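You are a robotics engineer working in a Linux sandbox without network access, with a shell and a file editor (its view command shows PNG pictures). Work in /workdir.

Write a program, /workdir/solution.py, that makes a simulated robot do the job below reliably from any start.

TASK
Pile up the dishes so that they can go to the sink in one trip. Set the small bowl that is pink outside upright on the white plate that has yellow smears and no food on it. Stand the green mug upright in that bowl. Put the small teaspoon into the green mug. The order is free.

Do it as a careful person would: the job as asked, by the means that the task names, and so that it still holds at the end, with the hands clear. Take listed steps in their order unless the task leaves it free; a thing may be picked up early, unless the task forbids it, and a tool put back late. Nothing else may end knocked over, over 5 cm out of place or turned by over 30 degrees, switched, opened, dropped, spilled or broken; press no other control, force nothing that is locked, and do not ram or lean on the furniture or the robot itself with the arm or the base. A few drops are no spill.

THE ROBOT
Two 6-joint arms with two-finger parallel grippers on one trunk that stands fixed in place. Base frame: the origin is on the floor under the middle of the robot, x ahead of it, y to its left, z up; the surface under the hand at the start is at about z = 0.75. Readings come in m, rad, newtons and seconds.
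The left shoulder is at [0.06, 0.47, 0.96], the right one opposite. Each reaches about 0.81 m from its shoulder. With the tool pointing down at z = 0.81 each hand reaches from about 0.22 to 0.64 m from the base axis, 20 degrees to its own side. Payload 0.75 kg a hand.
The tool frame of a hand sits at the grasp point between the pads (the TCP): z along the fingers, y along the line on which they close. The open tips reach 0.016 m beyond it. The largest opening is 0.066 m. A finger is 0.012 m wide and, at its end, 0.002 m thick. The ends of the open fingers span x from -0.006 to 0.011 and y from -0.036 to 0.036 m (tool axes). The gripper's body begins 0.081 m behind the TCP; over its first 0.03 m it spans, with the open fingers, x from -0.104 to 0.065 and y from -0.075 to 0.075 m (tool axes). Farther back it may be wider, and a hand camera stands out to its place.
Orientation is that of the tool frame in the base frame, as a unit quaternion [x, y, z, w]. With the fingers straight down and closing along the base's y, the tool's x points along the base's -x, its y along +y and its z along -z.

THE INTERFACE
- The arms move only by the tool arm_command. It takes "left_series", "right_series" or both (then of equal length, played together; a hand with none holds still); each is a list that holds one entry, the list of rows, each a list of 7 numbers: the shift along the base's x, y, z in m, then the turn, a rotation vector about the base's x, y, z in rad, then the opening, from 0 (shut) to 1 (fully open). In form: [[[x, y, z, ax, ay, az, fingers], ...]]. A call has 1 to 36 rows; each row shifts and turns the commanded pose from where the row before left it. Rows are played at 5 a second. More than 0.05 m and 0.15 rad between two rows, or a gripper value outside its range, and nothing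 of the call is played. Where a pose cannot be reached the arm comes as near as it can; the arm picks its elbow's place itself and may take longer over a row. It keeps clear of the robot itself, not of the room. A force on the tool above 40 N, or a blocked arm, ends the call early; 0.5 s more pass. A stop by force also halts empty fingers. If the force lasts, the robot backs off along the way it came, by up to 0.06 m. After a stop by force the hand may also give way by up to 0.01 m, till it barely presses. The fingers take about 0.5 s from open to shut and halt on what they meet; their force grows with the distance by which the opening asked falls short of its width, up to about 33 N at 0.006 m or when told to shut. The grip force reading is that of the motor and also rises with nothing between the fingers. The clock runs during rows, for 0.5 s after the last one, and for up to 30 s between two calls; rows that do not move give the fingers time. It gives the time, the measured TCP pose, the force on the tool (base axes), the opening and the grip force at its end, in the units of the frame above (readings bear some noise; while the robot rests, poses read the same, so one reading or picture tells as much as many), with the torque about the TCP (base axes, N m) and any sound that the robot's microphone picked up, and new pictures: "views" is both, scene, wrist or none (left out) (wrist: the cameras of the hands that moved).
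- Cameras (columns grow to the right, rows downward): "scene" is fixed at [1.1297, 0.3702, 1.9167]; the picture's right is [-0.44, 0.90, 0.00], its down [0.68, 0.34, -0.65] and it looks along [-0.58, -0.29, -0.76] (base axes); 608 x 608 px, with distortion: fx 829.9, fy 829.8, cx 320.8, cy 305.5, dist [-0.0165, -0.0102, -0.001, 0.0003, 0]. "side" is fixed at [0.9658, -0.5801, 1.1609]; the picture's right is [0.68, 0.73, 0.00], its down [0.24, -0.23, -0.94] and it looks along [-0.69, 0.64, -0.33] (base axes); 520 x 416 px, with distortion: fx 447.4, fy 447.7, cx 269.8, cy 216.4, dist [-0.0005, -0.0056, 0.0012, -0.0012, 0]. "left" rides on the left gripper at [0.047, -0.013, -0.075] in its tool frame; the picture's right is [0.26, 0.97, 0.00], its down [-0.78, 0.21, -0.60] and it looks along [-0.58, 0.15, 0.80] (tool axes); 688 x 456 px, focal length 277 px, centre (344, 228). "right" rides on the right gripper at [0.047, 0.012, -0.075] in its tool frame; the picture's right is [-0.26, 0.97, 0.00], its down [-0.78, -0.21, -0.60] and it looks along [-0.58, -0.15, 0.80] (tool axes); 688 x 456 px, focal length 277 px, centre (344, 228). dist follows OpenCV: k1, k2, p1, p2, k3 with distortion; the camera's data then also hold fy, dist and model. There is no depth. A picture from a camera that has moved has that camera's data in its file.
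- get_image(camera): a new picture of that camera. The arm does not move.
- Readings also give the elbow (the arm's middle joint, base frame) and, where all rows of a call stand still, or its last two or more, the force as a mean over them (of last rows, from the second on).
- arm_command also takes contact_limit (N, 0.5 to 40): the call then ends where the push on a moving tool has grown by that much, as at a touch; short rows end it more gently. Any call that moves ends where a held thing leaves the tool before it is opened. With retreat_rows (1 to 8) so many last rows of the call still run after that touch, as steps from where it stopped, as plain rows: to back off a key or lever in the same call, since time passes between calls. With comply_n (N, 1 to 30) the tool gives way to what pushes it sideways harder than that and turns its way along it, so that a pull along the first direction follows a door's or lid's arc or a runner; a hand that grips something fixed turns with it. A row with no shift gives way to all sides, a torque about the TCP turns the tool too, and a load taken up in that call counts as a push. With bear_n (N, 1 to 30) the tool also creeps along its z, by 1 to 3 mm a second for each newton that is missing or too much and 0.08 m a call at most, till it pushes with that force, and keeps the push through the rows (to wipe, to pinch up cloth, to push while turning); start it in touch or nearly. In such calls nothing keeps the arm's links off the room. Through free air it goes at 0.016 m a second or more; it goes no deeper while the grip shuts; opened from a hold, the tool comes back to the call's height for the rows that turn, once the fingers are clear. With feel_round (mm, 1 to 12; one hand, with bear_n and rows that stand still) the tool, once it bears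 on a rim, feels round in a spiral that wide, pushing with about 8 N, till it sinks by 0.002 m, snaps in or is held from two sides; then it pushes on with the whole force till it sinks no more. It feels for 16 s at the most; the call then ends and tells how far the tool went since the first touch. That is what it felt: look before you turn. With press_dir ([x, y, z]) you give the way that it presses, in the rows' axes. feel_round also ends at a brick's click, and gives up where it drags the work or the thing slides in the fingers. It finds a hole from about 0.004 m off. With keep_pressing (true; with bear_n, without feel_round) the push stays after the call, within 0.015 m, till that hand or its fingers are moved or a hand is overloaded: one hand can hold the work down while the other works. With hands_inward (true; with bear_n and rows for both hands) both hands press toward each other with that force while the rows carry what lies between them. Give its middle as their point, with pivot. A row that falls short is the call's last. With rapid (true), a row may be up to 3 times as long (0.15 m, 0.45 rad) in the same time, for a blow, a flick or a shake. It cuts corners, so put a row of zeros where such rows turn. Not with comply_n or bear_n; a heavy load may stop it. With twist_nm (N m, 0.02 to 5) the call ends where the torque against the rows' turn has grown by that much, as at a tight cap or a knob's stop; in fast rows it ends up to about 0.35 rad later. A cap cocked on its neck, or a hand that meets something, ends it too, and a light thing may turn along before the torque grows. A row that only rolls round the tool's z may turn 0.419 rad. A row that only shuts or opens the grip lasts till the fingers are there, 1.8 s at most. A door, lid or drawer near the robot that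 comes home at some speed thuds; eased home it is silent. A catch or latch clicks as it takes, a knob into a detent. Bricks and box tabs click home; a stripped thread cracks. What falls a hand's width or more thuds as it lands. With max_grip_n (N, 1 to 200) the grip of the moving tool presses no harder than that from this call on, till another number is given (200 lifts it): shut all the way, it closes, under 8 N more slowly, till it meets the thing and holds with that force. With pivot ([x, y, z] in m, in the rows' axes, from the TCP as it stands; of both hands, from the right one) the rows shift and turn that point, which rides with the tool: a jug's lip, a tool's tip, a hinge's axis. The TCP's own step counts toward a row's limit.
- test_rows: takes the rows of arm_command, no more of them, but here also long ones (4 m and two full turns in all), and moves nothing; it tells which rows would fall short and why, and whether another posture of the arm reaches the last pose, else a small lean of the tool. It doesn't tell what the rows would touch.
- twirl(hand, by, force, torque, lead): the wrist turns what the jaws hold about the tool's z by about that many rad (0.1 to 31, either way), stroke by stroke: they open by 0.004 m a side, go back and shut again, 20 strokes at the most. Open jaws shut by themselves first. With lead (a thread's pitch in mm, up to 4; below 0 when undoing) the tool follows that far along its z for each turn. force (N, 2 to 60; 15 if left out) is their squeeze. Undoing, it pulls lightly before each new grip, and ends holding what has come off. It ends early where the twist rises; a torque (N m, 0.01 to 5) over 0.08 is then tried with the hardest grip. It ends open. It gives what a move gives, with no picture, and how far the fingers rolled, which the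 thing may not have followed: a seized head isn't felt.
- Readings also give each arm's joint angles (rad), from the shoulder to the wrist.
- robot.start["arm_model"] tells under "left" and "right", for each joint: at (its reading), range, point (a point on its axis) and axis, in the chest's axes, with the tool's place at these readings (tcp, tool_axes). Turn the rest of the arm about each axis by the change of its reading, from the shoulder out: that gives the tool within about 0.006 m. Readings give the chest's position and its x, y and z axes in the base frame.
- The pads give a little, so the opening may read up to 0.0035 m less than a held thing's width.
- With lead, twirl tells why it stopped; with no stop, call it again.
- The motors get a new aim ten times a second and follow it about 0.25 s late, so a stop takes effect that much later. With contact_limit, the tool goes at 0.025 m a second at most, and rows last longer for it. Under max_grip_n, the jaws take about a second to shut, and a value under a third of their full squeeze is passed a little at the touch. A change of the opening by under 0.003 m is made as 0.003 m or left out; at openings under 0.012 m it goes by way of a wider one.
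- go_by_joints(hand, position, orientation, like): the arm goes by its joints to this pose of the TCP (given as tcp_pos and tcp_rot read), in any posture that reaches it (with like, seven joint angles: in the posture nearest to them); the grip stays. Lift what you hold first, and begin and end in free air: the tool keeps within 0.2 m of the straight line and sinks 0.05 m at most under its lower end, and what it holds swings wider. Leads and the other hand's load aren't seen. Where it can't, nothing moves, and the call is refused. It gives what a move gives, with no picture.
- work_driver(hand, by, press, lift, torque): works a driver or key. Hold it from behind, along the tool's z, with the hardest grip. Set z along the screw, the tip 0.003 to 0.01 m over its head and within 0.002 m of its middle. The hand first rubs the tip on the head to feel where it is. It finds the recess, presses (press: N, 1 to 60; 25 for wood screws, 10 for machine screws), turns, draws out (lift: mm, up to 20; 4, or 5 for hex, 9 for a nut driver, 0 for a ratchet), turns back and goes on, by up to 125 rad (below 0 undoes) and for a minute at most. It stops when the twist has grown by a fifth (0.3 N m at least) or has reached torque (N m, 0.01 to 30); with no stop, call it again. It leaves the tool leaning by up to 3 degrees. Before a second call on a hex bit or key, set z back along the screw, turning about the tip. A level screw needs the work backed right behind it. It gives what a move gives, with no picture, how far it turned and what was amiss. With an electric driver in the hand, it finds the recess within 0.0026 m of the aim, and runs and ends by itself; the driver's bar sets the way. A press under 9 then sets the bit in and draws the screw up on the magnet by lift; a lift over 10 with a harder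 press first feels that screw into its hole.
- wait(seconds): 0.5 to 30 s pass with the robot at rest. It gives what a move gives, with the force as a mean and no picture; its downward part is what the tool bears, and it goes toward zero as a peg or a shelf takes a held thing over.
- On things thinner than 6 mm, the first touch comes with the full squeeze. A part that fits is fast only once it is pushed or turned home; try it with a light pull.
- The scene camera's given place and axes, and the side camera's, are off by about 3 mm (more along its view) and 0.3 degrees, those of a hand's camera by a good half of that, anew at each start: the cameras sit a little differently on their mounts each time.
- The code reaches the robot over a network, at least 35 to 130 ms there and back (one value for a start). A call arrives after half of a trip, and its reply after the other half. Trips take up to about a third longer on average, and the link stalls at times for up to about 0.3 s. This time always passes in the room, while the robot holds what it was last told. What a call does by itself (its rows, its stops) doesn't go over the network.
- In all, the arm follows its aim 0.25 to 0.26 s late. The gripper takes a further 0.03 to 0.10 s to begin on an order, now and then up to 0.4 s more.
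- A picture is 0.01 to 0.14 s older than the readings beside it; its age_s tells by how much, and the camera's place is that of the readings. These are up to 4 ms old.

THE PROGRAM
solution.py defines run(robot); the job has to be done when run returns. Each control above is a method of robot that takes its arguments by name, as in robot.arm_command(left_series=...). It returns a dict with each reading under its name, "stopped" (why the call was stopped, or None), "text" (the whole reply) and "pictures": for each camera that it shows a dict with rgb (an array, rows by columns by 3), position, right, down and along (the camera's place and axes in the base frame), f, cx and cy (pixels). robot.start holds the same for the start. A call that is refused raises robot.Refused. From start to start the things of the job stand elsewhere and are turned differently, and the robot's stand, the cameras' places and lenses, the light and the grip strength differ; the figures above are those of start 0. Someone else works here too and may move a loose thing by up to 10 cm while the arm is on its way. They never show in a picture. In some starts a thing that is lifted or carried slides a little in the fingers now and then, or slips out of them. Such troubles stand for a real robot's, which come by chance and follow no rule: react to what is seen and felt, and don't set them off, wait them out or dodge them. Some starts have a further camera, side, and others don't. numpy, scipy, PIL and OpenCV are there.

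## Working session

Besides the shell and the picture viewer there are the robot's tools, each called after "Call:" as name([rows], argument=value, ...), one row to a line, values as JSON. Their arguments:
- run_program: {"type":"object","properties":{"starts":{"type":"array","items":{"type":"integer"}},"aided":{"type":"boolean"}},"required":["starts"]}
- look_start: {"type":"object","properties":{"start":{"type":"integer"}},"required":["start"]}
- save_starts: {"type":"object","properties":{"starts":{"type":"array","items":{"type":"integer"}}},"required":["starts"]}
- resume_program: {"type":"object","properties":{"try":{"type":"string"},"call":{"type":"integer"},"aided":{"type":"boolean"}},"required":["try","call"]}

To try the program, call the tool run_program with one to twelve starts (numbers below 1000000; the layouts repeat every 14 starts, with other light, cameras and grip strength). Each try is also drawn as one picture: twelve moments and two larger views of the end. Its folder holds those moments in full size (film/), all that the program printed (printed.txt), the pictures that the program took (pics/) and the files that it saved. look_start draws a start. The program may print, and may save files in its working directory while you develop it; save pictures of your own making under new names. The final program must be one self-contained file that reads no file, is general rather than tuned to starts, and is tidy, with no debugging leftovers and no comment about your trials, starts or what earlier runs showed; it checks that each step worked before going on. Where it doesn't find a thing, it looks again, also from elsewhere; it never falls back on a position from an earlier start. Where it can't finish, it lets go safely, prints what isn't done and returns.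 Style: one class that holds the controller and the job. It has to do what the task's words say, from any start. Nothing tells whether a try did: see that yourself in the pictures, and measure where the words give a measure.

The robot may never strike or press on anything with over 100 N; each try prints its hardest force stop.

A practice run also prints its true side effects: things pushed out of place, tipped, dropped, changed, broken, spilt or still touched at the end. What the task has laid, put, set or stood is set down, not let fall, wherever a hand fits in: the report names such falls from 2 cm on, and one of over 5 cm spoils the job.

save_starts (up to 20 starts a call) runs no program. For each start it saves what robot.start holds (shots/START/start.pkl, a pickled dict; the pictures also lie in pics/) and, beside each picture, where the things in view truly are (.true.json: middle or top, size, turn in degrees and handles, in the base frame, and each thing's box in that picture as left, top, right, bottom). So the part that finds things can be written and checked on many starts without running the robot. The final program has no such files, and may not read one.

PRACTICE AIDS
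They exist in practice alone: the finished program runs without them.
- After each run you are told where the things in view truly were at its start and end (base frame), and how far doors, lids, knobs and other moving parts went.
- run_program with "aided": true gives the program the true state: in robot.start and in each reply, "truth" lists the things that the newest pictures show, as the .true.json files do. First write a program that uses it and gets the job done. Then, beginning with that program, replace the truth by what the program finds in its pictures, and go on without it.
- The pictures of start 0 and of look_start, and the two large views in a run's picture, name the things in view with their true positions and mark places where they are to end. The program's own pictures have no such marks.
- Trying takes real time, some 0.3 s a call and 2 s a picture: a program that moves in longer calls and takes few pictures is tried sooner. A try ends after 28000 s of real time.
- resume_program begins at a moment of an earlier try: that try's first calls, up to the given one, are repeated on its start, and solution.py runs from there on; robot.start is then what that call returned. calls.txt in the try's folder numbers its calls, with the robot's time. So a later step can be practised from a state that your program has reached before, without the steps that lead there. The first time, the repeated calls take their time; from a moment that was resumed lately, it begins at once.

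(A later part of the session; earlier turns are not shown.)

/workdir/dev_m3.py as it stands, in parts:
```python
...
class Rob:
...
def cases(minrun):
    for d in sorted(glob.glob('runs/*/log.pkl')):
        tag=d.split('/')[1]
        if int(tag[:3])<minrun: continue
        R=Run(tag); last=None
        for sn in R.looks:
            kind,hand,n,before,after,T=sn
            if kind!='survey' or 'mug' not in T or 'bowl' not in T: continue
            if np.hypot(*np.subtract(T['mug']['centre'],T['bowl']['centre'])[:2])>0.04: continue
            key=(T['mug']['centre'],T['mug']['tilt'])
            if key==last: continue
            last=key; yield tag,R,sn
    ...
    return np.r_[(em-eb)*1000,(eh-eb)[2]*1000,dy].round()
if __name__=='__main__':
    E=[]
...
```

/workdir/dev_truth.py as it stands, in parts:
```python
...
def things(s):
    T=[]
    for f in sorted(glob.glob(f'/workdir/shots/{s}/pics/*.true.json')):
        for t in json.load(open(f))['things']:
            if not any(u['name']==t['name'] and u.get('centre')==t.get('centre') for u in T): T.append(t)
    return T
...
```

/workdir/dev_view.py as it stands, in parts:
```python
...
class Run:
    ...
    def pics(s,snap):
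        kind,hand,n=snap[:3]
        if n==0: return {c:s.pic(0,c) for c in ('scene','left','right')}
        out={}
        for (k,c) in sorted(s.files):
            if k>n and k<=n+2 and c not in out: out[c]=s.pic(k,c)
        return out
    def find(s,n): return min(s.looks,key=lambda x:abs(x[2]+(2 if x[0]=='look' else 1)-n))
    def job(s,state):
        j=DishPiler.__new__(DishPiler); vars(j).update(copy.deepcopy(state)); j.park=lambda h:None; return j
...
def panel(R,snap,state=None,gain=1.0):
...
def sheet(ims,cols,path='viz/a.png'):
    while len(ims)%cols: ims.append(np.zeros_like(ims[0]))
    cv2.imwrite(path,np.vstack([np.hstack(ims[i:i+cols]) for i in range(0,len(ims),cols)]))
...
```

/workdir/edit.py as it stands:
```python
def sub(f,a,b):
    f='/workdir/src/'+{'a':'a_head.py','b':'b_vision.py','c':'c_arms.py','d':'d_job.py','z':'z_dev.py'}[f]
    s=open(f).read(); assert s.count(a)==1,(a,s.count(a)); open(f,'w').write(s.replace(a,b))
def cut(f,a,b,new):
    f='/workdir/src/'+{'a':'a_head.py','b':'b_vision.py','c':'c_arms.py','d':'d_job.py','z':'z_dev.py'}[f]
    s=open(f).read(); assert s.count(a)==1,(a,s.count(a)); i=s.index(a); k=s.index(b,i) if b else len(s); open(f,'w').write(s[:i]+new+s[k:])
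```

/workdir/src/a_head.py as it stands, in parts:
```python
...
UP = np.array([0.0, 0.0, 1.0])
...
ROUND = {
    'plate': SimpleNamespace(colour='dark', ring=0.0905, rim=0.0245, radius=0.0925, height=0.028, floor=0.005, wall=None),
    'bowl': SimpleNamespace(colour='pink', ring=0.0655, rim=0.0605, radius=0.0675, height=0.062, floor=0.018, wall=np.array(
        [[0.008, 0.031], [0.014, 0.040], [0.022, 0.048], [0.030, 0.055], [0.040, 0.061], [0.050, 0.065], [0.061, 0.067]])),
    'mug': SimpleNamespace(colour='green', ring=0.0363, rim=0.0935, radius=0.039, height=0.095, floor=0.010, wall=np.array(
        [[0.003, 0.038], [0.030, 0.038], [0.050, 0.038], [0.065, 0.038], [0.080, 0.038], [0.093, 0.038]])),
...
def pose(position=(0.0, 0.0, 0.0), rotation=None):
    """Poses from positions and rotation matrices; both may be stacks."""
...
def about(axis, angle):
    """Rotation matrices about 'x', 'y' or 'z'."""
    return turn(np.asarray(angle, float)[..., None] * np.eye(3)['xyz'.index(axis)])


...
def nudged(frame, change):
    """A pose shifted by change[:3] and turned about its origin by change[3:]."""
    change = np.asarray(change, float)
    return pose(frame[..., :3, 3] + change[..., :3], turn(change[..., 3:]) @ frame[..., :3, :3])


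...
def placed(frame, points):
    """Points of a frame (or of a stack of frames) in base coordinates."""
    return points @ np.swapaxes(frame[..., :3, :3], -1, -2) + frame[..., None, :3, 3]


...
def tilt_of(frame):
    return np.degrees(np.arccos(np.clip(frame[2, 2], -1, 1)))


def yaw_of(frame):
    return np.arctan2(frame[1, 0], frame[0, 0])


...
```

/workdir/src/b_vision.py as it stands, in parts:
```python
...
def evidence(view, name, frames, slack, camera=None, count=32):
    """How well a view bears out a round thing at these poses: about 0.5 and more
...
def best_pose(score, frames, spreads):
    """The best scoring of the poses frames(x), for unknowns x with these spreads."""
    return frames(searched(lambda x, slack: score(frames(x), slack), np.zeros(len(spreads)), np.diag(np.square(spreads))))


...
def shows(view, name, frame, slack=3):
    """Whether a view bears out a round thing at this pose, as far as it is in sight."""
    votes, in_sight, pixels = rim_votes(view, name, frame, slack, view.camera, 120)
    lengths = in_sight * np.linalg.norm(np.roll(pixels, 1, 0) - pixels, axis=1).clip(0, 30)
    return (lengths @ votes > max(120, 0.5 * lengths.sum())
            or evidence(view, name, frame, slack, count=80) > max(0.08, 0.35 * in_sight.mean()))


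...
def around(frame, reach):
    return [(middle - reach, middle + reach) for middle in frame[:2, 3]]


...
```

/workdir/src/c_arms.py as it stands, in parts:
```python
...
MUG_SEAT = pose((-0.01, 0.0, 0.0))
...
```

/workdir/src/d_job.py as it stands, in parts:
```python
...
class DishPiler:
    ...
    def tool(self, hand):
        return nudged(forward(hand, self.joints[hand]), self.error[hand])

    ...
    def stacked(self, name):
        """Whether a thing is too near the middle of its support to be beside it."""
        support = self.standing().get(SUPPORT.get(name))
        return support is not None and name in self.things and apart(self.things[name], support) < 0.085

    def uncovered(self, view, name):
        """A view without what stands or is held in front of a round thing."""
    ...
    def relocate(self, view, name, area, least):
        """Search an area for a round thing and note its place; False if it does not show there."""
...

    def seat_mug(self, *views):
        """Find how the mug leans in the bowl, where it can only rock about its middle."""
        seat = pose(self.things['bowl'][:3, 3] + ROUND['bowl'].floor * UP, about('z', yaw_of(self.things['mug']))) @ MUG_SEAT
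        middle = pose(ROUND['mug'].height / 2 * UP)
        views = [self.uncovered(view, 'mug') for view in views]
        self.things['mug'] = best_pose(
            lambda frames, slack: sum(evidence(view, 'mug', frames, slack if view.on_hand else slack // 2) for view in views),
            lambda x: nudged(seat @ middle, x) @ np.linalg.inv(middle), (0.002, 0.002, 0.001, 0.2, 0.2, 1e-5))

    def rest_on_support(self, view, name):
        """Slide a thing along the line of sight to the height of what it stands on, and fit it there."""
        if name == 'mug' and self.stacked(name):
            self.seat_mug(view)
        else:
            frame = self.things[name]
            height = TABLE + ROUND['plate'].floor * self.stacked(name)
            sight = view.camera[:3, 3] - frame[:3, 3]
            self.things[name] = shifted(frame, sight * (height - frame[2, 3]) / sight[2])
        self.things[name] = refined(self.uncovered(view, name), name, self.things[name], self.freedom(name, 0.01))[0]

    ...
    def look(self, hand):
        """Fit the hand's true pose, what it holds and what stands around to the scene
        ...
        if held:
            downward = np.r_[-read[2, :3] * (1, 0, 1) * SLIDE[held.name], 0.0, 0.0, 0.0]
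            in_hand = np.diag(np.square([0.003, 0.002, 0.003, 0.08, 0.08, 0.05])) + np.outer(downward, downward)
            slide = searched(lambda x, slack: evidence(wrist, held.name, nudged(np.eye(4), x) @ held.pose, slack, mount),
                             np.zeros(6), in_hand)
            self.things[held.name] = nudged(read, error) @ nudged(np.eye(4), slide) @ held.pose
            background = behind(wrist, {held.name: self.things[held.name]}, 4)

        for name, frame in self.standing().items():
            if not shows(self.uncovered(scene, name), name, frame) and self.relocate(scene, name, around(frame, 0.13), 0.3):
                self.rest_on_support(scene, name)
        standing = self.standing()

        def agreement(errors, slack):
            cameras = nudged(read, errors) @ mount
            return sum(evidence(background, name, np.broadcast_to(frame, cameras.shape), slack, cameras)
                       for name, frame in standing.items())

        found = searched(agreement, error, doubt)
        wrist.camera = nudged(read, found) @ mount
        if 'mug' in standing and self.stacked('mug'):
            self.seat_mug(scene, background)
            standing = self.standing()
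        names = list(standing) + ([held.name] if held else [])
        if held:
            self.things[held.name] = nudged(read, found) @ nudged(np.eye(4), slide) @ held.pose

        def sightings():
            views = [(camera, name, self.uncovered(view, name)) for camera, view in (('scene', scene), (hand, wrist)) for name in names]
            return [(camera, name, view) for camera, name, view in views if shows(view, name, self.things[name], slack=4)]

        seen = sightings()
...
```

View /workdir/viz/a.png

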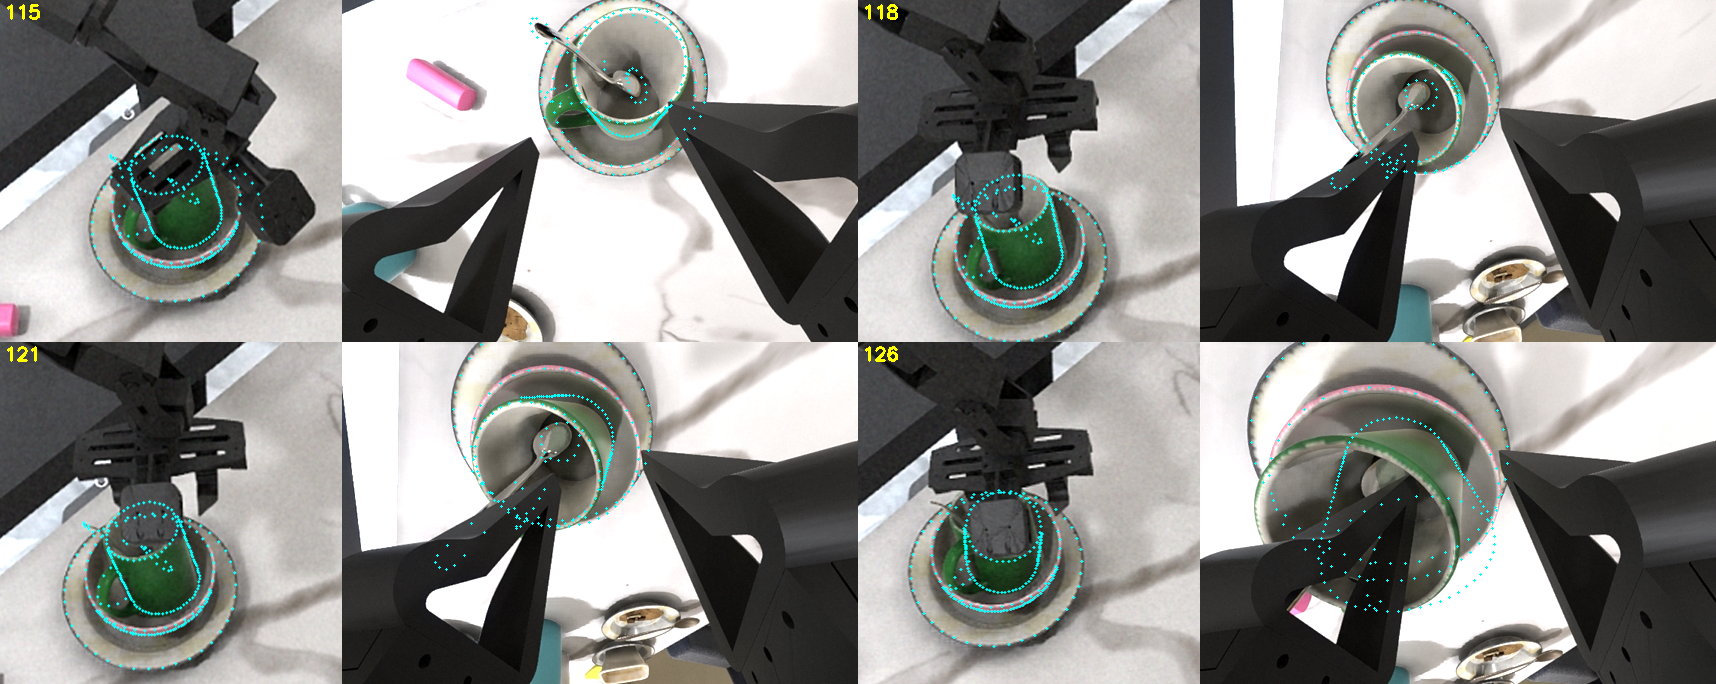

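```bash
cd /workdir && sed -n 330,509p src/b_vision.py; cat edit.py
```

```text
def find_spoons(view, area):
    """Spoon-like poses on the table within an area, with their evidence, best first."""
    head = pose(-SPOON_HEAD * (1, 0, 0))
    spots = pose(grid(np.arange(*area[0], 0.006), np.arange(*area[1], 0.006), [TABLE]))
    distance = np.linalg.norm(view.camera[:3, 3] - spots[:, :3, 3].mean(0))
    grain = int(np.clip(np.round(0.0025 * view.fx / distance), 2, 6))
    found = []
    for spot, _ in peaks(spots, spoon_evidence(view, spots @ head, grain, 1, head_only=True), 0.1, 0.02, most=10):
        moves = grid(*[(-0.005, 0.0, 0.005)] * 2, [0.0], [0.0], [0.0], circle(90))
        frames = nudged(spot, moves) @ head
        frame = frames[spoon_evidence(view, frames, grain, grain).argmax()]
        for step in (0.002, 0.001):
            moves = grid(*[np.arange(-2, 3) * step] * 2, [0.0], [0.0], [0.0], np.arange(-2, 3) * step * 15)
            scores = spoon_evidence(view, nudged(frame, moves), grain)
            frame = nudged(frame, moves[np.argsort(scores)[-6:]].mean(0))
        found.append((frame, scores.max()))
    return sorted(found, key=lambda item: -item[1])


def edges_along(view, pixels, along, slack):
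    """The votes for edges that run the given way at these pixels: those that darken to one side, and to the other."""
    direction = np.round(np.arctan2(along[..., 0], -along[..., 1]) * 8 / np.pi).astype(np.intp) % 8
    layers, index = edge_votes(view, 'dark', slack), pixel_index(view, pixels)
    return layers[(direction, *index)] / 255, layers[(direction + 8, *index)] / 255


def spoon_edges(view, frames, slack):
    """For the spoon at these poses, the pixels of its outline that show as a sharp edge, and those in sight."""
    corners = np.r_[SPOON, SPOON[-2::-1] * (1, -1, 1)]
    way = np.r_[0.0, np.cumsum(np.linalg.norm(np.diff(corners, axis=0), axis=1))]
    points = np.stack([np.interp(np.arange(0, way[-1], 0.003), way, values) for values in corners.T], -1)
    pixels = project(view, placed(frames, points))
    along = np.roll(pixels, -1, -2) - np.roll(pixels, 1, -2)
    lengths = np.linalg.norm(along, axis=-1).clip(0, 30) / 2 * view.open_to['dark'][pixel_index(view, pixels)]
    return (lengths * np.maximum(*edges_along(view, pixels, along, slack))).sum(-1), lengths.sum(-1)


def searched(score, start, covariance):
    """The best scoring values within a prior, found by ever narrower sampling round the best so far."""
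    random, root = np.random.default_rng(0), np.linalg.cholesky(covariance)
    best = np.zeros((1, len(start)))
    for scale, slack, count in ((1.3, 7, 2400), (0.5, 4, 900), (0.3, 4, 500), (0.17, 2, 400), (0.09, 2, 400)):
        steps = scale * random.standard_normal((count, len(start)))
        tries = np.r_[best, best[random.integers(len(best), size=count)] + steps]
        best = tries[np.argsort(0.005 * np.square(tries).sum(1) - score(start + tries @ root.T, slack))[:16]]
    return start + root @ best[:4].mean(0)


def best_pose(score, frames, spreads):
    """The best scoring of the poses frames(x), for unknowns x with these spreads."""
    return frames(searched(lambda x, slack: score(frames(x), slack), np.zeros(len(spreads)), np.diag(np.square(spreads))))


def fitted_spoon(view, frame, spreads):
    """The spoon's pose near a guess as a close view shows it, or None if its outline does not show."""
    def score(frames, slack):
        shown, in_sight = spoon_edges(view, frames, slack)
        return (shown - 0.5 * in_sight) / 400

    frame = best_pose(score, lambda x: frame @ stepped(x), spreads)
    shown, in_sight = spoon_edges(view, frame, 2)
    return frame if shown > max(0.7 * in_sight, 180) else None


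def spoon_contrast(view, change, frames, slack=0):
    """How much of a spoon's length stands out at these poses as a narrow strip in a map of change (up to 1)."""
    along = np.arange(-0.068, 0.0681, 0.004)
    head = np.interp(along, (0.02, 0.035), (0, 1))
    pixels = project(view, placed(frames, spoon_points(along, (0, 1)) - 0.003 * np.repeat(head, 2)[:, None] * UP))
    middle, side = pixels[..., ::2, :], pixels[..., 1::2, :]
    span = middle[..., -1:, :] - middle[..., :1, :]
    normal = unit(span) @ np.array([[0.0, 1.0], [-1.0, 0.0]])
    scale = view.fx / np.linalg.norm(frames[..., None, :3, 3] - view.camera[:3, 3], axis=-1)
    half = np.maximum(np.abs(((side - middle) * normal).sum(-1)), (0.001 + 0.004 * head) * scale) + 3 + slack

    def at(picture, way):
        return map_coordinates(picture, np.moveaxis(middle + way * half[..., None] * normal, -1, 0)[::-1], order=1)

    on = at(cv2.dilate(change, disc(slack + 1)), 0)
    strip = np.clip((on - np.maximum(at(change, -1), at(change, 1))) / 0.12, 0, 1)
    length = np.linalg.norm(span, axis=-1) / (scale * np.ptp(along))
    return np.average(length * strip - 0.4 * np.clip(1 - on / 0.1, 0, 1), -1, 1 + 2 * head)


def side_on(view, frames):
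    """1 where a camera sees a hanging spoon from the side, 0 where it faces the camera."""
    return np.abs((unit((view.camera[:3, 3] - frames[..., :3, 3]) * (1, 1, 0)) * frames[..., :3, 1]).sum(-1))


def swung_spoon(view, backdrop, tool, guess):
    """The pose of the hanging spoon if it has clearly swung in the fingers, else None.
    `backdrop` is an earlier view of the same camera."""
    change = np.abs(view.maps['dark'] - backdrop.maps['dark']).clip(0, 0.3)
    along = (placed(tool, 0.012 * UP[None])[0] - guess[:3, 3]) @ guess[:3, 0]
    pinch = pose((along, 0.0, np.interp(along, SPOON[:, 0], SPOON[:, 2])))

    def fit(swing):
        spreads = np.array([0.005, 0.004, 0.004, 0.15, swing, 0.03])
        frame = best_pose(lambda frames, slack: spoon_contrast(view, change, frames, (slack - 1) // 2),
                          lambda x: guess @ pinch @ stepped(np.clip(x, -2.5 * spreads, 2.5 * spreads)) @ np.linalg.inv(pinch),
                          spreads)
        return frame, spoon_contrast(view, change, frame)

    frame, score = fit(0.25)
    return frame if side_on(view, tool) > 0.4 and score > max(fit(0.03)[1] + 0.1, 0.3) else None


def spoon_in_mug(view, mug):
    """The pose of a spoon that, seen from above, runs as a thin strip from the mug's floor up across its plain inside, or None."""
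    side, aside, back = grid(circle(90), np.arange(-0.018, 0.019, 0.006), (0.01, 0.025)).T
    tips = aside[:, None] * heading(side + np.pi / 2) - back[:, None] * heading(side) + ROUND['mug'].floor * UP
    rims = 0.033 * heading(side) + ROUND['mug'].height * UP
    pixels = project(view, placed(mug, tips[:, None] + np.linspace(0.4, 0.95, 24)[:, None] * (rims - tips)[:, None]))
    along = pixels[:, -1:] - pixels[:, :1]
    strips = np.minimum(*edges_along(view, pixels, along, 4)).mean(1) * (np.linalg.norm(along[:, 0], axis=1) > 25)
    best = strips.argmax()
    if strips[best] < 0.4:
        return None
    down = unit(tips[best] - rims[best])
    across = unit(np.cross(UP, down))
    return mug @ pose(tips[best] - SPOON[-1, 0] * down, np.c_[down, across, np.cross(down, across)])


def shows(view, name, frame, slack=3):
    """Whether a view bears out a round thing at this pose, as far as it is in sight."""
    votes, in_sight, pixels = rim_votes(view, name, frame, slack, view.camera, 120)
    lengths = in_sight * np.linalg.norm(np.roll(pixels, 1, 0) - pixels, axis=1).clip(0, 30)
    return (lengths @ votes > max(120, 0.5 * lengths.sum())
            or evidence(view, name, frame, slack, count=80) > max(0.08, 0.35 * in_sight.mean()))


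def on_level(area, step, height=TABLE):
    return pose(grid(np.arange(*area[0], step), np.arange(*area[1], step), [height]))


def around(frame, reach):
    return [(middle - reach, middle + reach) for middle in frame[:2, 3]]


def find_round(view, name, area, height=TABLE):
    """Poses of round things of a kind that stand in an area, with their evidence, best first."""
    found = [refined(view, name, frame, LEVEL) for frame, _ in best_poses(view, name, on_level(area, 0.005, height), 0.005)]
    return sorted(found, key=lambda item: -item[1])


def find_painted(view, painted, radius, height, distance):
    """Places on the table above which a body of this size and paint shows."""
    spots = on_level(WORK_AREA, radius / 2)
    body = np.concatenate([radius * heading(circle(6)) + level * UP for level in np.linspace(0, height, 4)])
    index = pixel_index(view, project(view, placed(spots, body)))
    scores = np.where(view.clear[index], 2.0 * painted[index] - 1, 0).mean(-1)
    return [frame for frame, _ in peaks(spots, scores, 0.3, distance, most=3)]


def find_clutter(view):
    """The other things on the table, as upright cylinders."""
    plates = [frame for frame, score in find_round(view, 'plate', WORK_AREA) if score > 0.2]
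    for frame in plates:
        view = behind(view, {'plate': frame}, 5)
    cups = [frame for frame, score in find_round(view, 'cup', WORK_AREA) if score > 0.4]
    jugs = find_painted(view, (view.maps['teal'] > 0.05) & ~view.painted['green'], 0.04, 0.12, 0.15)
    trifles = find_painted(view, view.painted['pink'] & view.open_to['pink'], 0.012, 0.02, 0.08)
    kinds = ((plates, 0.1, 0.045), (cups, 0.05, 0.1), (jugs, 0.1, 0.24), (trifles, 0.05, 0.035))
    return np.reshape([[*frame[:2, 3], radius, TABLE + height] for frames, radius, height in kinds for frame in frames], (-1, 4)), view


def bare(view, spots, radius):
    """Whether the table round these spots is in sight and free of sharp edges."""
    marked = (cv2.morphologyEx(view.maps['dark'], cv2.MORPH_GRADIENT, disc(1)) > 0.14) | ~view.open_to['dark']
    points = grid(*[np.arange(-radius, radius, 0.004)] * 2, [0.0])
    points = points[np.linalg.norm(points, axis=1) < radius]
    return marked[pixel_index(view, project(view, placed(spots, points)))].sum(-1) < 5


def unseen(view, points):
    """Whether points are as low as a cup's rim, at places where a cup would not be fully in the picture."""
    pixels = project(view, points)
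    return (points[..., 2] < TABLE + 0.125) & ((pixels < 15) | (pixels > np.subtract(view.clear.shape[::-1], 15))).any(-1)
def sub(f,a,b):
    f='/workdir/src/'+{'a':'a_head.py','b':'b_vision.py','c':'c_arms.py','d':'d_job.py','z':'z_dev.py'}[f]
    s=open(f).read(); assert s.count(a)==1,(a,s.count(a)); open(f,'w').write(s.replace(a,b))
def cut(f,a,b,new):
    f='/workdir/src/'+{'a':'a_head.py','b':'b_vision.py','c':'c_arms.py','d':'d_job.py','z':'z_dev.py'}[f]
    s=open(f).read(); assert s.count(a)==1,(a,s.count(a)); i=s.index(a); k=s.index(b,i) if b else len(s); open(f,'w').write(s[:i]+new+s[k:])
```

```bash
cd /workdir && cat > dev_m5.py <<'E'
from dev_m3 import *
from multiprocessing import Pool
def all_cases(minrun):
    for d in sorted(glob.glob('runs/*/log.pkl')):
        tag=d.split('/')[1]
        if int(tag[:3])<minrun: continue
        R=Run(tag)
        for i,sn in enumerate(R.looks):
            kind,hand,n,before,after,T=sn
            if kind!='look' or 'mug' not in T or 'bowl' not in T or (before['held'] and before['held'].name=='mug'): continue
            if np.hypot(*np.subtract(T['mug']['centre'],T['bowl']['centre'])[:2])>0.04 or T['mug']['tilt']>30: continue
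            yield tag,i
def one(c):
    tag,i=c; R=Run(tag); sn=R.looks[i]; kind,hand,n,before,after,T=sn
    j=R.job(before); j.robot=Rob(R.pics(sn))
    if 'mug' not in j.things: return None
    t0=tilt_of(j.things['mug']); p0=placed(j.things['mug'],np.array([[0,0,.095]]))[0]
    try: j.look(hand)
    except Exception as e: return None
    d=np.linalg.norm(j.tool(hand)[:3,3]-p0)
    return tag,n,T['mug']['tilt'],t0,tilt_of(j.things['mug']),1000*np.linalg.norm(placed(j.things['mug'],np.array([[0,0,.095]]))[0]-p0),d
if __name__=='__main__':
    with Pool(4) as p: out=[o for o in p.map(one,list(all_cases(int(sys.argv[1])))) if o]
    e=np.array([o[4]-o[2] for o in out]); print(len(out),'rms %.2f'%np.sqrt(np.mean(e**2)),'mean %.2f'%e.mean(),'n>4',(abs(e)>4).sum(), 'jumps>6mm',sum(o[5]>6 for o in out))
    for o in out:
        if abs(o[4]-o[2])>4.5 or o[5]>7: print('%s %d T%d before %.0f after %.0f rim moved %.0f dist %.2f'%o)
E
nproc; time python dev_m5.py 14
```

```text
2
415 rms 4.12 mean -0.03 n>4 48 jumps>6mm 22
014_start42 143 T2 before 5 after 8 rim moved 2 dist 0.08
014_start43 95 T1 before 4 after 8 rim moved 4 dist 0.24
014_start43 103 T1 before 4 after 6 rim moved 1 dist 0.24
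014_start43 132 T1 before 4 after 7 rim moved 7 dist 0.24
014_start43 136 T1 before 7 after 3 rim moved 8 dist 0.17
014_start43 144 T1 before 3 after 11 rim moved 9 dist 0.24
014_start43 148 T1 before 11 after 1 rim moved 10 dist 0.25
014_start44 79 T12 before 21 after 18 rim moved 2 dist 0.09
014_start44 81 T12 before 18 after 20 rim moved 0 dist 0.09
014_start44 94 T13 before 16 after 4 rim moved 10 dist 0.04
014_start47 119 T2 before 5 after 10 rim moved 7 dist 0.21
014_start47 122 T2 before 10 after 10 rim moved 4 dist 0.21
014_start47 125 T2 before 10 after 7 rim moved 5 dist 0.20
014_start47 243 T2 before 2 after 13 rim moved 8 dist 0.22
014_start47 248 T2 before 13 after 4 rim moved 8 dist 0.17
014_start48 85 T1 before 6 after 6 rim moved 1 dist 0.31
014_start48 89 T1 before 6 after 7 rim moved 3 dist 0.24
014_start48 132 T1 before 5 after 6 rim moved 2 dist 0.13
014_start50 99 T2 before 1 after 35 rim moved 33 dist 0.35
014_start50 105 T2 before 35 after 2 rim moved 33 dist 0.20
015_start47 136 T6 before 4 after 10 rim moved 7 dist 0.22
015_start54 131 T6 before 7 after 1 rim moved 4 dist 0.15
015_start58 131 T6 before 2 after 37 rim moved 32 dist 0.21
015_start58 136 T6 before 37 after 2 rim moved 33 dist 0.20
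015_start58 139 T6 before 2 after 1 rim moved 1 dist 0.13
015_start58 142 T6 before 1 after 1 rim moved 1 dist 0.04
016_start47 72 T10 before 5 after 3 rim moved 1 dist 0.16
016_start47 89 T10 before 3 after 5 rim moved 10 dist 0.21
016_start47 93 T10 before 5 after 6 rim moved 10 dist 0.18
016_start47 97 T10 before 6 after 4 rim moved 1 dist 0.14
016_start47 101 T10 before 4 after 4 rim moved 3 dist 0.05
016_start47 112 T10 before 5 after 4 rim moved 0 dist 0.09
016_start54 109 T5 before 5 after 0 rim moved 2 dist 0.07
016_start66 69 T10 before 6 after 5 rim moved 1 dist 0.17
016_start66 85 T10 before 5 after 36 rim moved 36 dist 0.30
016_start66 89 T10 before 36 after 5 rim moved 36 dist 0.20
016_start66 93 T10 before 5 after 5 rim moved 0 dist 0.14
016_start66 96 T10 before 5 after 5 rim moved 1 dist 0.05
016_start66 107 T17 before 13 after 12 rim moved 2 dist 0.09
016_start66 116 T17 before 13 after 12 rim moved 3 dist 0.07
016_start66 124 T17 before 14 after 9 rim moved 27 dist 0.04
016_start72 103 T3 before 2 after 9 rim moved 6 dist 0.34
016_start72 108 T3 before 9 after 9 rim moved 6 dist 0.20
016_start72 112 T3 before 9 after 15 rim moved 4 dist 0.21
016_start76 183 T7 before 4 after 30 rim moved 30 dist 0.23
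016_start76 186 T7 before 30 after 30 rim moved 2 dist 0.20
016_start76 219 T7 before 5 after 29 rim moved 29 dist 0.23
016_start76 223 T7 before 29 after 6 rim moved 29 dist 0.19
real	2m49.482s
user	5m16.726s
sys	0m13.614s
```

```bash
cd /workdir && python - <<'E'
from edit import *
cut('d','    def seat_mug(self, *views):','    def rest_on_support','''    def seat_mug(self, views, loyalty):
        """Find how the mug leans in the bowl, where it can only rock about its middle.
        The pose noted so far is kept unless the new one scores higher by `loyalty`."""
        noted = self.things['mug']
        seat = pose(self.things['bowl'][:3, 3] + ROUND['bowl'].floor * UP, about('z', yaw_of(noted))) @ MUG_SEAT
        middle = pose(ROUND['mug'].height / 2 * UP)
        views = [self.uncovered(view, 'mug') for view in views]

        def score(frames, slack):
            return sum(evidence(view, 'mug', frames, slack if view.on_hand else slack // 2) for view in views)

        found = best_pose(score, lambda x: nudged(seat @ middle, x) @ np.linalg.inv(middle), (0.002, 0.002, 0.001, 0.2, 0.2, 1e-5))
        if score(found, 4) > score(noted, 4) + loyalty:
            self.things['mug'] = found

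''')
sub('d','self.seat_mug(view)\n','self.seat_mug([view], -np.inf)\n')
sub('d','self.seat_mug(scene, background)','self.seat_mug([scene, background], LOY)')
E
for L in 0.1 0.25; do echo "LOY=$L" > src/c_tmp.py; python dev_m5.py 14; done; rm src/c_tmp.py
```

```text
415 rms 3.91 mean -0.11 n>4 47 jumps>6mm 15
014_start42 143 T2 before 5 after 8 rim moved 2 dist 0.08
014_start43 136 T1 before 7 after 3 rim moved 8 dist 0.17
014_start43 148 T1 before 11 after 11 rim moved 0 dist 0.25
014_start44 79 T12 before 21 after 18 rim moved 2 dist 0.09
014_start44 81 T12 before 18 after 19 rim moved 0 dist 0.09
014_start44 94 T13 before 16 after 4 rim moved 10 dist 0.04
014_start47 122 T2 before 10 after 10 rim moved 0 dist 0.21
014_start47 125 T2 before 10 after 10 rim moved 0 dist 0.20
014_start47 243 T2 before 2 after 13 rim moved 8 dist 0.22
014_start47 248 T2 before 13 after 3 rim moved 7 dist 0.17
014_start48 85 T1 before 6 after 6 rim moved 0 dist 0.31
014_start48 89 T1 before 6 after 6 rim moved 0 dist 0.24
014_start48 92 T1 before 7 after 6 rim moved 0 dist 0.24
014_start48 107 T1 before 7 after 7 rim moved 2 dist 0.16
014_start48 132 T1 before 5 after 6 rim moved 2 dist 0.13
014_start48 135 T1 before 6 after 6 rim moved 0 dist 0.05
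014_start48 146 T1 before 7 after 6 rim moved 1 dist 0.07
014_start50 99 T2 before 1 after 35 rim moved 33 dist 0.35
014_start50 105 T2 before 35 after 2 rim moved 33 dist 0.20
015_start58 93 T6 before 1 after 1 rim moved 0 dist 0.28
015_start58 111 T6 before 1 after 1 rim moved 1 dist 0.15
015_start58 131 T6 before 2 after 37 rim moved 32 dist 0.21
015_start58 136 T6 before 37 after 2 rim moved 33 dist 0.20
015_start58 142 T6 before 1 after 1 rim moved 1 dist 0.04
016_start47 89 T10 before 3 after 5 rim moved 10 dist 0.21
016_start47 93 T10 before 5 after 5 rim moved 10 dist 0.18
016_start47 97 T10 before 6 after 4 rim moved 1 dist 0.14
016_start47 101 T10 before 4 after 4 rim moved 0 dist 0.05
016_start47 112 T10 before 5 after 5 rim moved 0 dist 0.09
016_start54 109 T5 before 5 after 0 rim moved 2 dist 0.07
016_start66 85 T10 before 5 after 36 rim moved 36 dist 0.30
016_start66 89 T10 before 36 after 6 rim moved 36 dist 0.20
016_start66 93 T10 before 5 after 5 rim moved 0 dist 0.14
016_start66 96 T10 before 5 after 5 rim moved 1 dist 0.05
016_start66 110 T17 before 12 after 12 rim moved 0 dist 0.07
016_start66 116 T17 before 13 after 12 rim moved 3 dist 0.07
016_start66 124 T17 before 14 after 8 rim moved 28 dist 0.04
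016_start72 108 T3 before 9 after 9 rim moved 0 dist 0.20
016_start72 112 T3 before 9 after 9 rim moved 0 dist 0.21
016_start76 183 T7 before 4 after 30 rim moved 30 dist 0.23
016_start76 186 T7 before 30 after 30 rim moved 0 dist 0.20
016_start76 223 T7 before 29 after 6 rim moved 29 dist 0.19
415 rms 3.33 mean -0.27 n>4 42 jumps>6mm 11
014_start43 98 T1 before 8 after 7 rim moved 1 dist 0.24
014_start43 136 T1 before 7 after 3 rim moved 8 dist 0.17
014_start43 148 T1 before 11 after 11 rim moved 0 dist 0.25
014_start44 79 T12 before 21 after 20 rim moved 3 dist 0.09
014_start44 81 T12 before 18 after 19 rim moved 0 dist 0.09
014_start44 94 T13 before 16 after 4 rim moved 10 dist 0.04
014_start47 122 T2 before 10 after 10 rim moved 0 dist 0.21
014_start47 125 T2 before 10 after 10 rim moved 0 dist 0.20
014_start47 248 T2 before 13 after 3 rim moved 7 dist 0.17
014_start48 85 T1 before 6 after 6 rim moved 0 dist 0.31
014_start48 89 T1 before 6 after 6 rim moved 0 dist 0.24
014_start48 92 T1 before 7 after 6 rim moved 0 dist 0.24
014_start48 107 T1 before 7 after 7 rim moved 2 dist 0.16
014_start48 135 T1 before 6 after 6 rim moved 0 dist 0.05
014_start48 146 T1 before 7 after 6 rim moved 1 dist 0.07
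014_start50 105 T2 before 35 after 2 rim moved 33 dist 0.20
015_start58 93 T6 before 1 after 1 rim moved 0 dist 0.28
015_start58 111 T6 before 1 after 1 rim moved 1 dist 0.15
015_start58 131 T6 before 2 after 37 rim moved 32 dist 0.21
015_start58 136 T6 before 37 after 2 rim moved 33 dist 0.20
015_start58 142 T6 before 1 after 1 rim moved 1 dist 0.04
016_start47 89 T10 before 3 after 3 rim moved 0 dist 0.21
016_start47 93 T10 before 5 after 5 rim moved 10 dist 0.18
016_start47 97 T10 before 6 after 4 rim moved 1 dist 0.14
016_start47 101 T10 before 4 after 4 rim moved 0 dist 0.05
016_start47 112 T10 before 5 after 5 rim moved 0 dist 0.09
016_start66 85 T10 before 5 after 36 rim moved 36 dist 0.30
016_start66 89 T10 before 36 after 6 rim moved 36 dist 0.20
016_start66 93 T10 before 5 after 5 rim moved 0 dist 0.14
016_start66 96 T10 before 5 after 5 rim moved 1 dist 0.05
016_start66 110 T17 before 12 after 12 rim moved 0 dist 0.07
016_start66 116 T17 before 13 after 12 rim moved 3 dist 0.07
016_start66 124 T17 before 14 after 8 rim moved 28 dist 0.04
016_start72 108 T3 before 9 after 9 rim moved 0 dist 0.20
016_start72 112 T3 before 9 after 9 rim moved 0 dist 0.21
016_start76 186 T7 before 30 after 30 rim moved 0 dist 0.20
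016_start76 223 T7 before 29 after 6 rim moved 29 dist 0.19
```

```bash
cd /workdir && echo "LOY=0.25" > src/c_tmp.py && python - <<'E'
from dev_m3 import *
ims=[]
for tag,n in (('016_start66',87),('015_start58',133),('016_start66',126),('016_start47',95)):
    R=Run(tag); sn=R.find(n); kind,hand,n,before,after,T=sn
    j=R.job(before); j.robot=Rob(R.pics(sn))
    old=j.seat_mug
    def sm(views,l):
        a=j.things['mug']; old(views,-9); b=j.things['mug']
        print(tag,n,[[round(float(evidence(j.uncovered(v,'mug'),'mug',f,4 if v.on_hand else 2)),2) for v in views] for f in (a,b)],tilt_of(a),tilt_of(b))
    j.seat_mug=sm
    j.look(hand)
    st=dict(vars(j)); [st.pop(k) for k in ('robot','seat_mug','park')]
    ims.append(panel(R,sn,st,1.25))
sheet(ims,2)
E
```

```text
016_start66 85 [[-0.5, 0.0], [-0.11, 0.0]] 5.2406128466893795 35.64926619665222
015_start58 131 [[-0.31, 0.0], [0.22, 0.0]] 1.7415727703437254 36.9828505521998
016_start66 124 [[0.51], [0.56]] 0.0 9.472800496699435
016_start66 124 [[0.55, -0.15], [0.53, -0.1]] 8.841335638706894 9.309779551855613
016_start47 93 [[0.82], [0.87]] 0.0 3.761548209776601
016_start47 93 [[0.84, 0.17], [0.84, 0.17]] 4.9640759382493815 5.175576018531444
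```

View /workdir/viz/a.png

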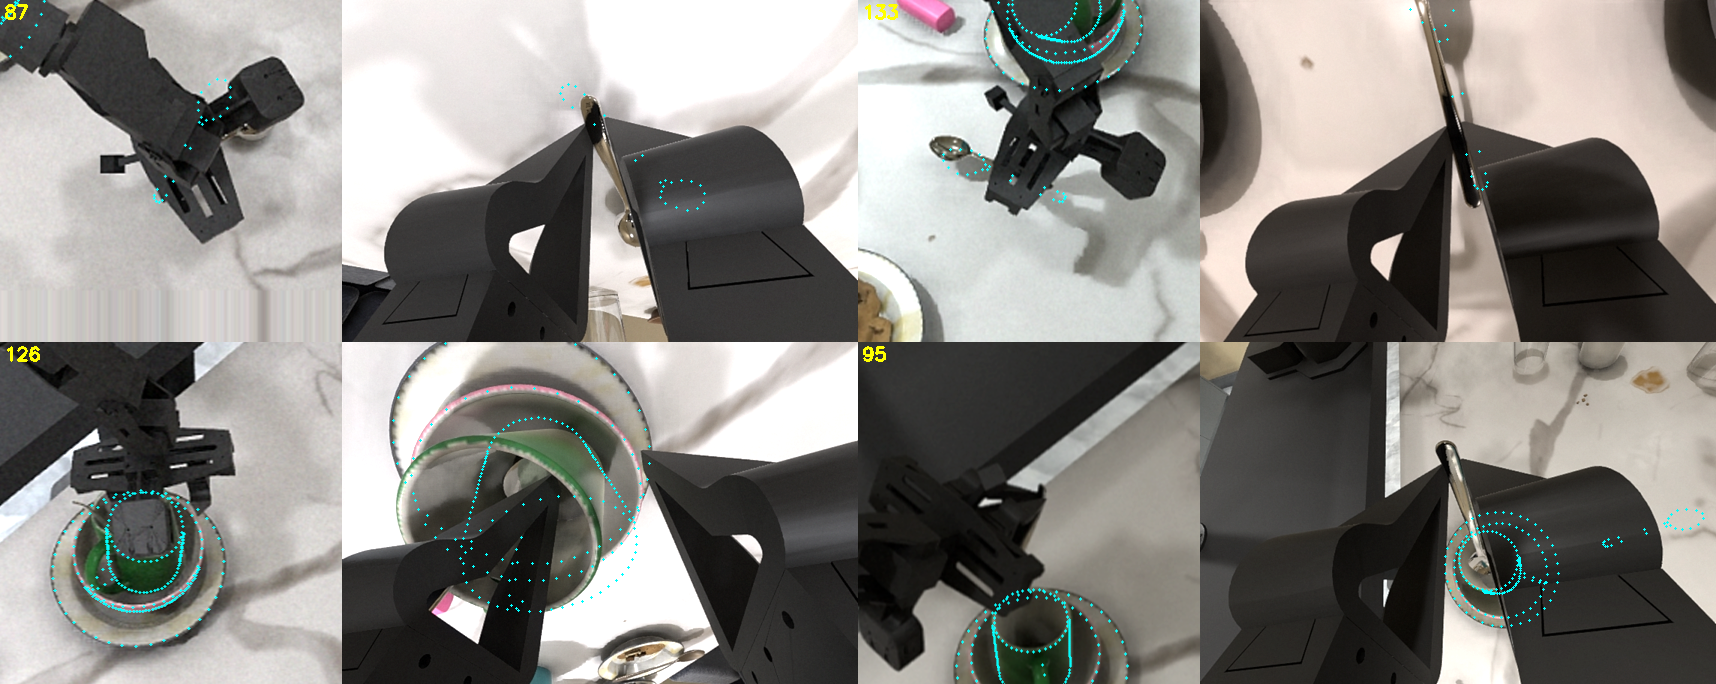

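```bash
cd /workdir && rm src/c_tmp.py && python - <<'E'
from edit import *
cut('d','    def seat_mug(self, views, loyalty):','    def rest_on_support','''    def seated_mug(self, *views):
        """How the mug leans in the bowl, where it can only rock about its middle,
        and whether the views clearly favour that over the pose noted so far."""
        noted = self.things['mug']
        seat = pose(self.things['bowl'][:3, 3] + ROUND['bowl'].floor * UP, about('z', yaw_of(noted))) @ MUG_SEAT
        middle = pose(ROUND['mug'].height / 2 * UP)
        views = [self.uncovered(view, 'mug') for view in views]

        def score(frames, slack):
            return sum(evidence(view, 'mug', frames, slack if view.on_hand else slack // 2) for view in views)

        found = best_pose(score, lambda x: nudged(seat @ middle, x) @ np.linalg.inv(middle), (0.002, 0.002, 0.001, 0.2, 0.2, 1e-5))
        return found, score(found, 4) > max(score(noted, 4) + 0.1, 0.45)

''')
sub('d','self.seat_mug([view], -np.inf)\n','self.things[name] = self.seated_mug(view)[0]\n')
sub('d','''        if 'mug' in standing and self.stacked('mug'):
            self.seat_mug([scene, background], LOY)
            standing = self.standing()
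''','''        if seated:
            frame, favoured = self.seated_mug(scene, background)
            if favoured:
                standing['mug'] = self.things['mug'] = frame
''')
sub('d','''        for name, frame in self.standing().items():
            if not shows(self.uncovered(scene, name), name, frame) and self.relocate(scene, name, around(frame, 0.13), 0.3):
                self.rest_on_support(scene, name)
        standing = self.standing()
''','''        for name, frame in self.standing().items():
            if name == 'mug' and self.stacked(name) or shows(self.uncovered(scene, name), name, frame):
                continue
            if self.relocate(scene, name, around(frame, 0.13), 0.3):
                self.rest_on_support(scene, name)
        standing = self.standing()
''')
sub('d','        if seated:\n',"        if 'mug' in standing and self.stacked('mug'):\n")
E
python dev_m5.py 14
```

```text
415 rms 2.73 mean -0.43 n>4 46 jumps>6mm 9
014_start42 143 T2 before 5 after 8 rim moved 2 dist 0.08
014_start43 98 T1 before 8 after 7 rim moved 1 dist 0.24
014_start43 136 T1 before 7 after 3 rim moved 8 dist 0.17
014_start43 148 T1 before 11 after 11 rim moved 0 dist 0.25
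014_start44 79 T12 before 21 after 18 rim moved 2 dist 0.09
014_start44 81 T12 before 18 after 19 rim moved 0 dist 0.09
014_start44 94 T13 before 16 after 4 rim moved 10 dist 0.04
014_start47 122 T2 before 10 after 10 rim moved 0 dist 0.21
014_start47 125 T2 before 10 after 10 rim moved 0 dist 0.20
014_start47 248 T2 before 13 after 3 rim moved 8 dist 0.17
014_start48 85 T1 before 6 after 6 rim moved 0 dist 0.31
014_start48 89 T1 before 6 after 6 rim moved 0 dist 0.24
014_start48 92 T1 before 7 after 6 rim moved 0 dist 0.24
014_start48 107 T1 before 7 after 7 rim moved 2 dist 0.16
014_start48 132 T1 before 5 after 6 rim moved 2 dist 0.13
014_start48 135 T1 before 6 after 6 rim moved 0 dist 0.05
014_start48 146 T1 before 7 after 6 rim moved 1 dist 0.07
014_start50 105 T2 before 35 after 1 rim moved 32 dist 0.20
015_start58 93 T6 before 1 after 1 rim moved 0 dist 0.28
015_start58 111 T6 before 1 after 1 rim moved 1 dist 0.15
015_start58 136 T6 before 37 after 2 rim moved 33 dist 0.20
015_start58 142 T6 before 1 after 1 rim moved 1 dist 0.04
016_start47 89 T10 before 3 after 3 rim moved 0 dist 0.21
016_start47 93 T10 before 5 after 5 rim moved 10 dist 0.18
016_start47 97 T10 before 6 after 4 rim moved 1 dist 0.14
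016_start47 101 T10 before 4 after 4 rim moved 0 dist 0.05
016_start47 112 T10 before 5 after 5 rim moved 0 dist 0.09
016_start54 109 T5 before 5 after 0 rim moved 2 dist 0.07
016_start66 85 T10 before 5 after 5 rim moved 0 dist 0.30
016_start66 89 T10 before 36 after 5 rim moved 35 dist 0.20
016_start66 93 T10 before 5 after 5 rim moved 0 dist 0.14
016_start66 96 T10 before 5 after 5 rim moved 1 dist 0.05
016_start66 110 T17 before 12 after 12 rim moved 0 dist 0.07
016_start66 116 T17 before 13 after 12 rim moved 3 dist 0.07
016_start66 124 T17 before 14 after 9 rim moved 23 dist 0.04
016_start72 108 T3 before 9 after 9 rim moved 0 dist 0.20
016_start72 112 T3 before 9 after 9 rim moved 0 dist 0.21
016_start76 186 T7 before 30 after 30 rim moved 0 dist 0.20
016_start76 223 T7 before 29 after 6 rim moved 28 dist 0.19
```

```bash
cd /workdir && python - <<'E'
from dev_m3 import *
ims=[]
for tag,n in (('016_start66',126),('016_start47',95),('014_start44',96)):
    R=Run(tag); sn=R.find(n); kind,hand,n,before,after,T=sn
    j=R.job(before); j.robot=Rob(R.pics(sn))
    old=j.seated_mug
    def sm(*views):
        a=j.things['mug']; b,fav=old(*views)
        print(tag,n,[[round(float(evidence(j.uncovered(v,'mug'),'mug',f,4 if v.on_hand else 2)),2) for v in views] for f in (a,b)],tilt_of(a),tilt_of(b),fav)
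        return b,fav
    j.seated_mug=sm
    e0=j.error[hand].copy(); j.look(hand); print(np.round(1000*(j.error[hand]-e0)))
    st=dict(vars(j)); [st.pop(k) for k in ('robot','seated_mug','park')]
    ims.append(panel(R,sn,before,1.25)); ims.append(panel(R,sn,st,1.25))
sheet(ims,2)
E
```

```text
016_start66 124 [[-0.13, 0.48], [0.53, -0.07]] 14.093886458185459 9.927381363268175 True
[-1.  3. -1. -2. -2. -2.]
016_start47 93 [[0.07, 0.05], [0.84, 0.15]] 4.913514770035543 4.259903363547982 True
[ 0. -0.  0.  3.  0. -5.]
014_start44 94 [[-0.3, -0.0], [0.48, 0.24]] 15.983780350883455 4.510319143353994 True
[ -2.  -0.   1.   7.  -7. -25.]
```

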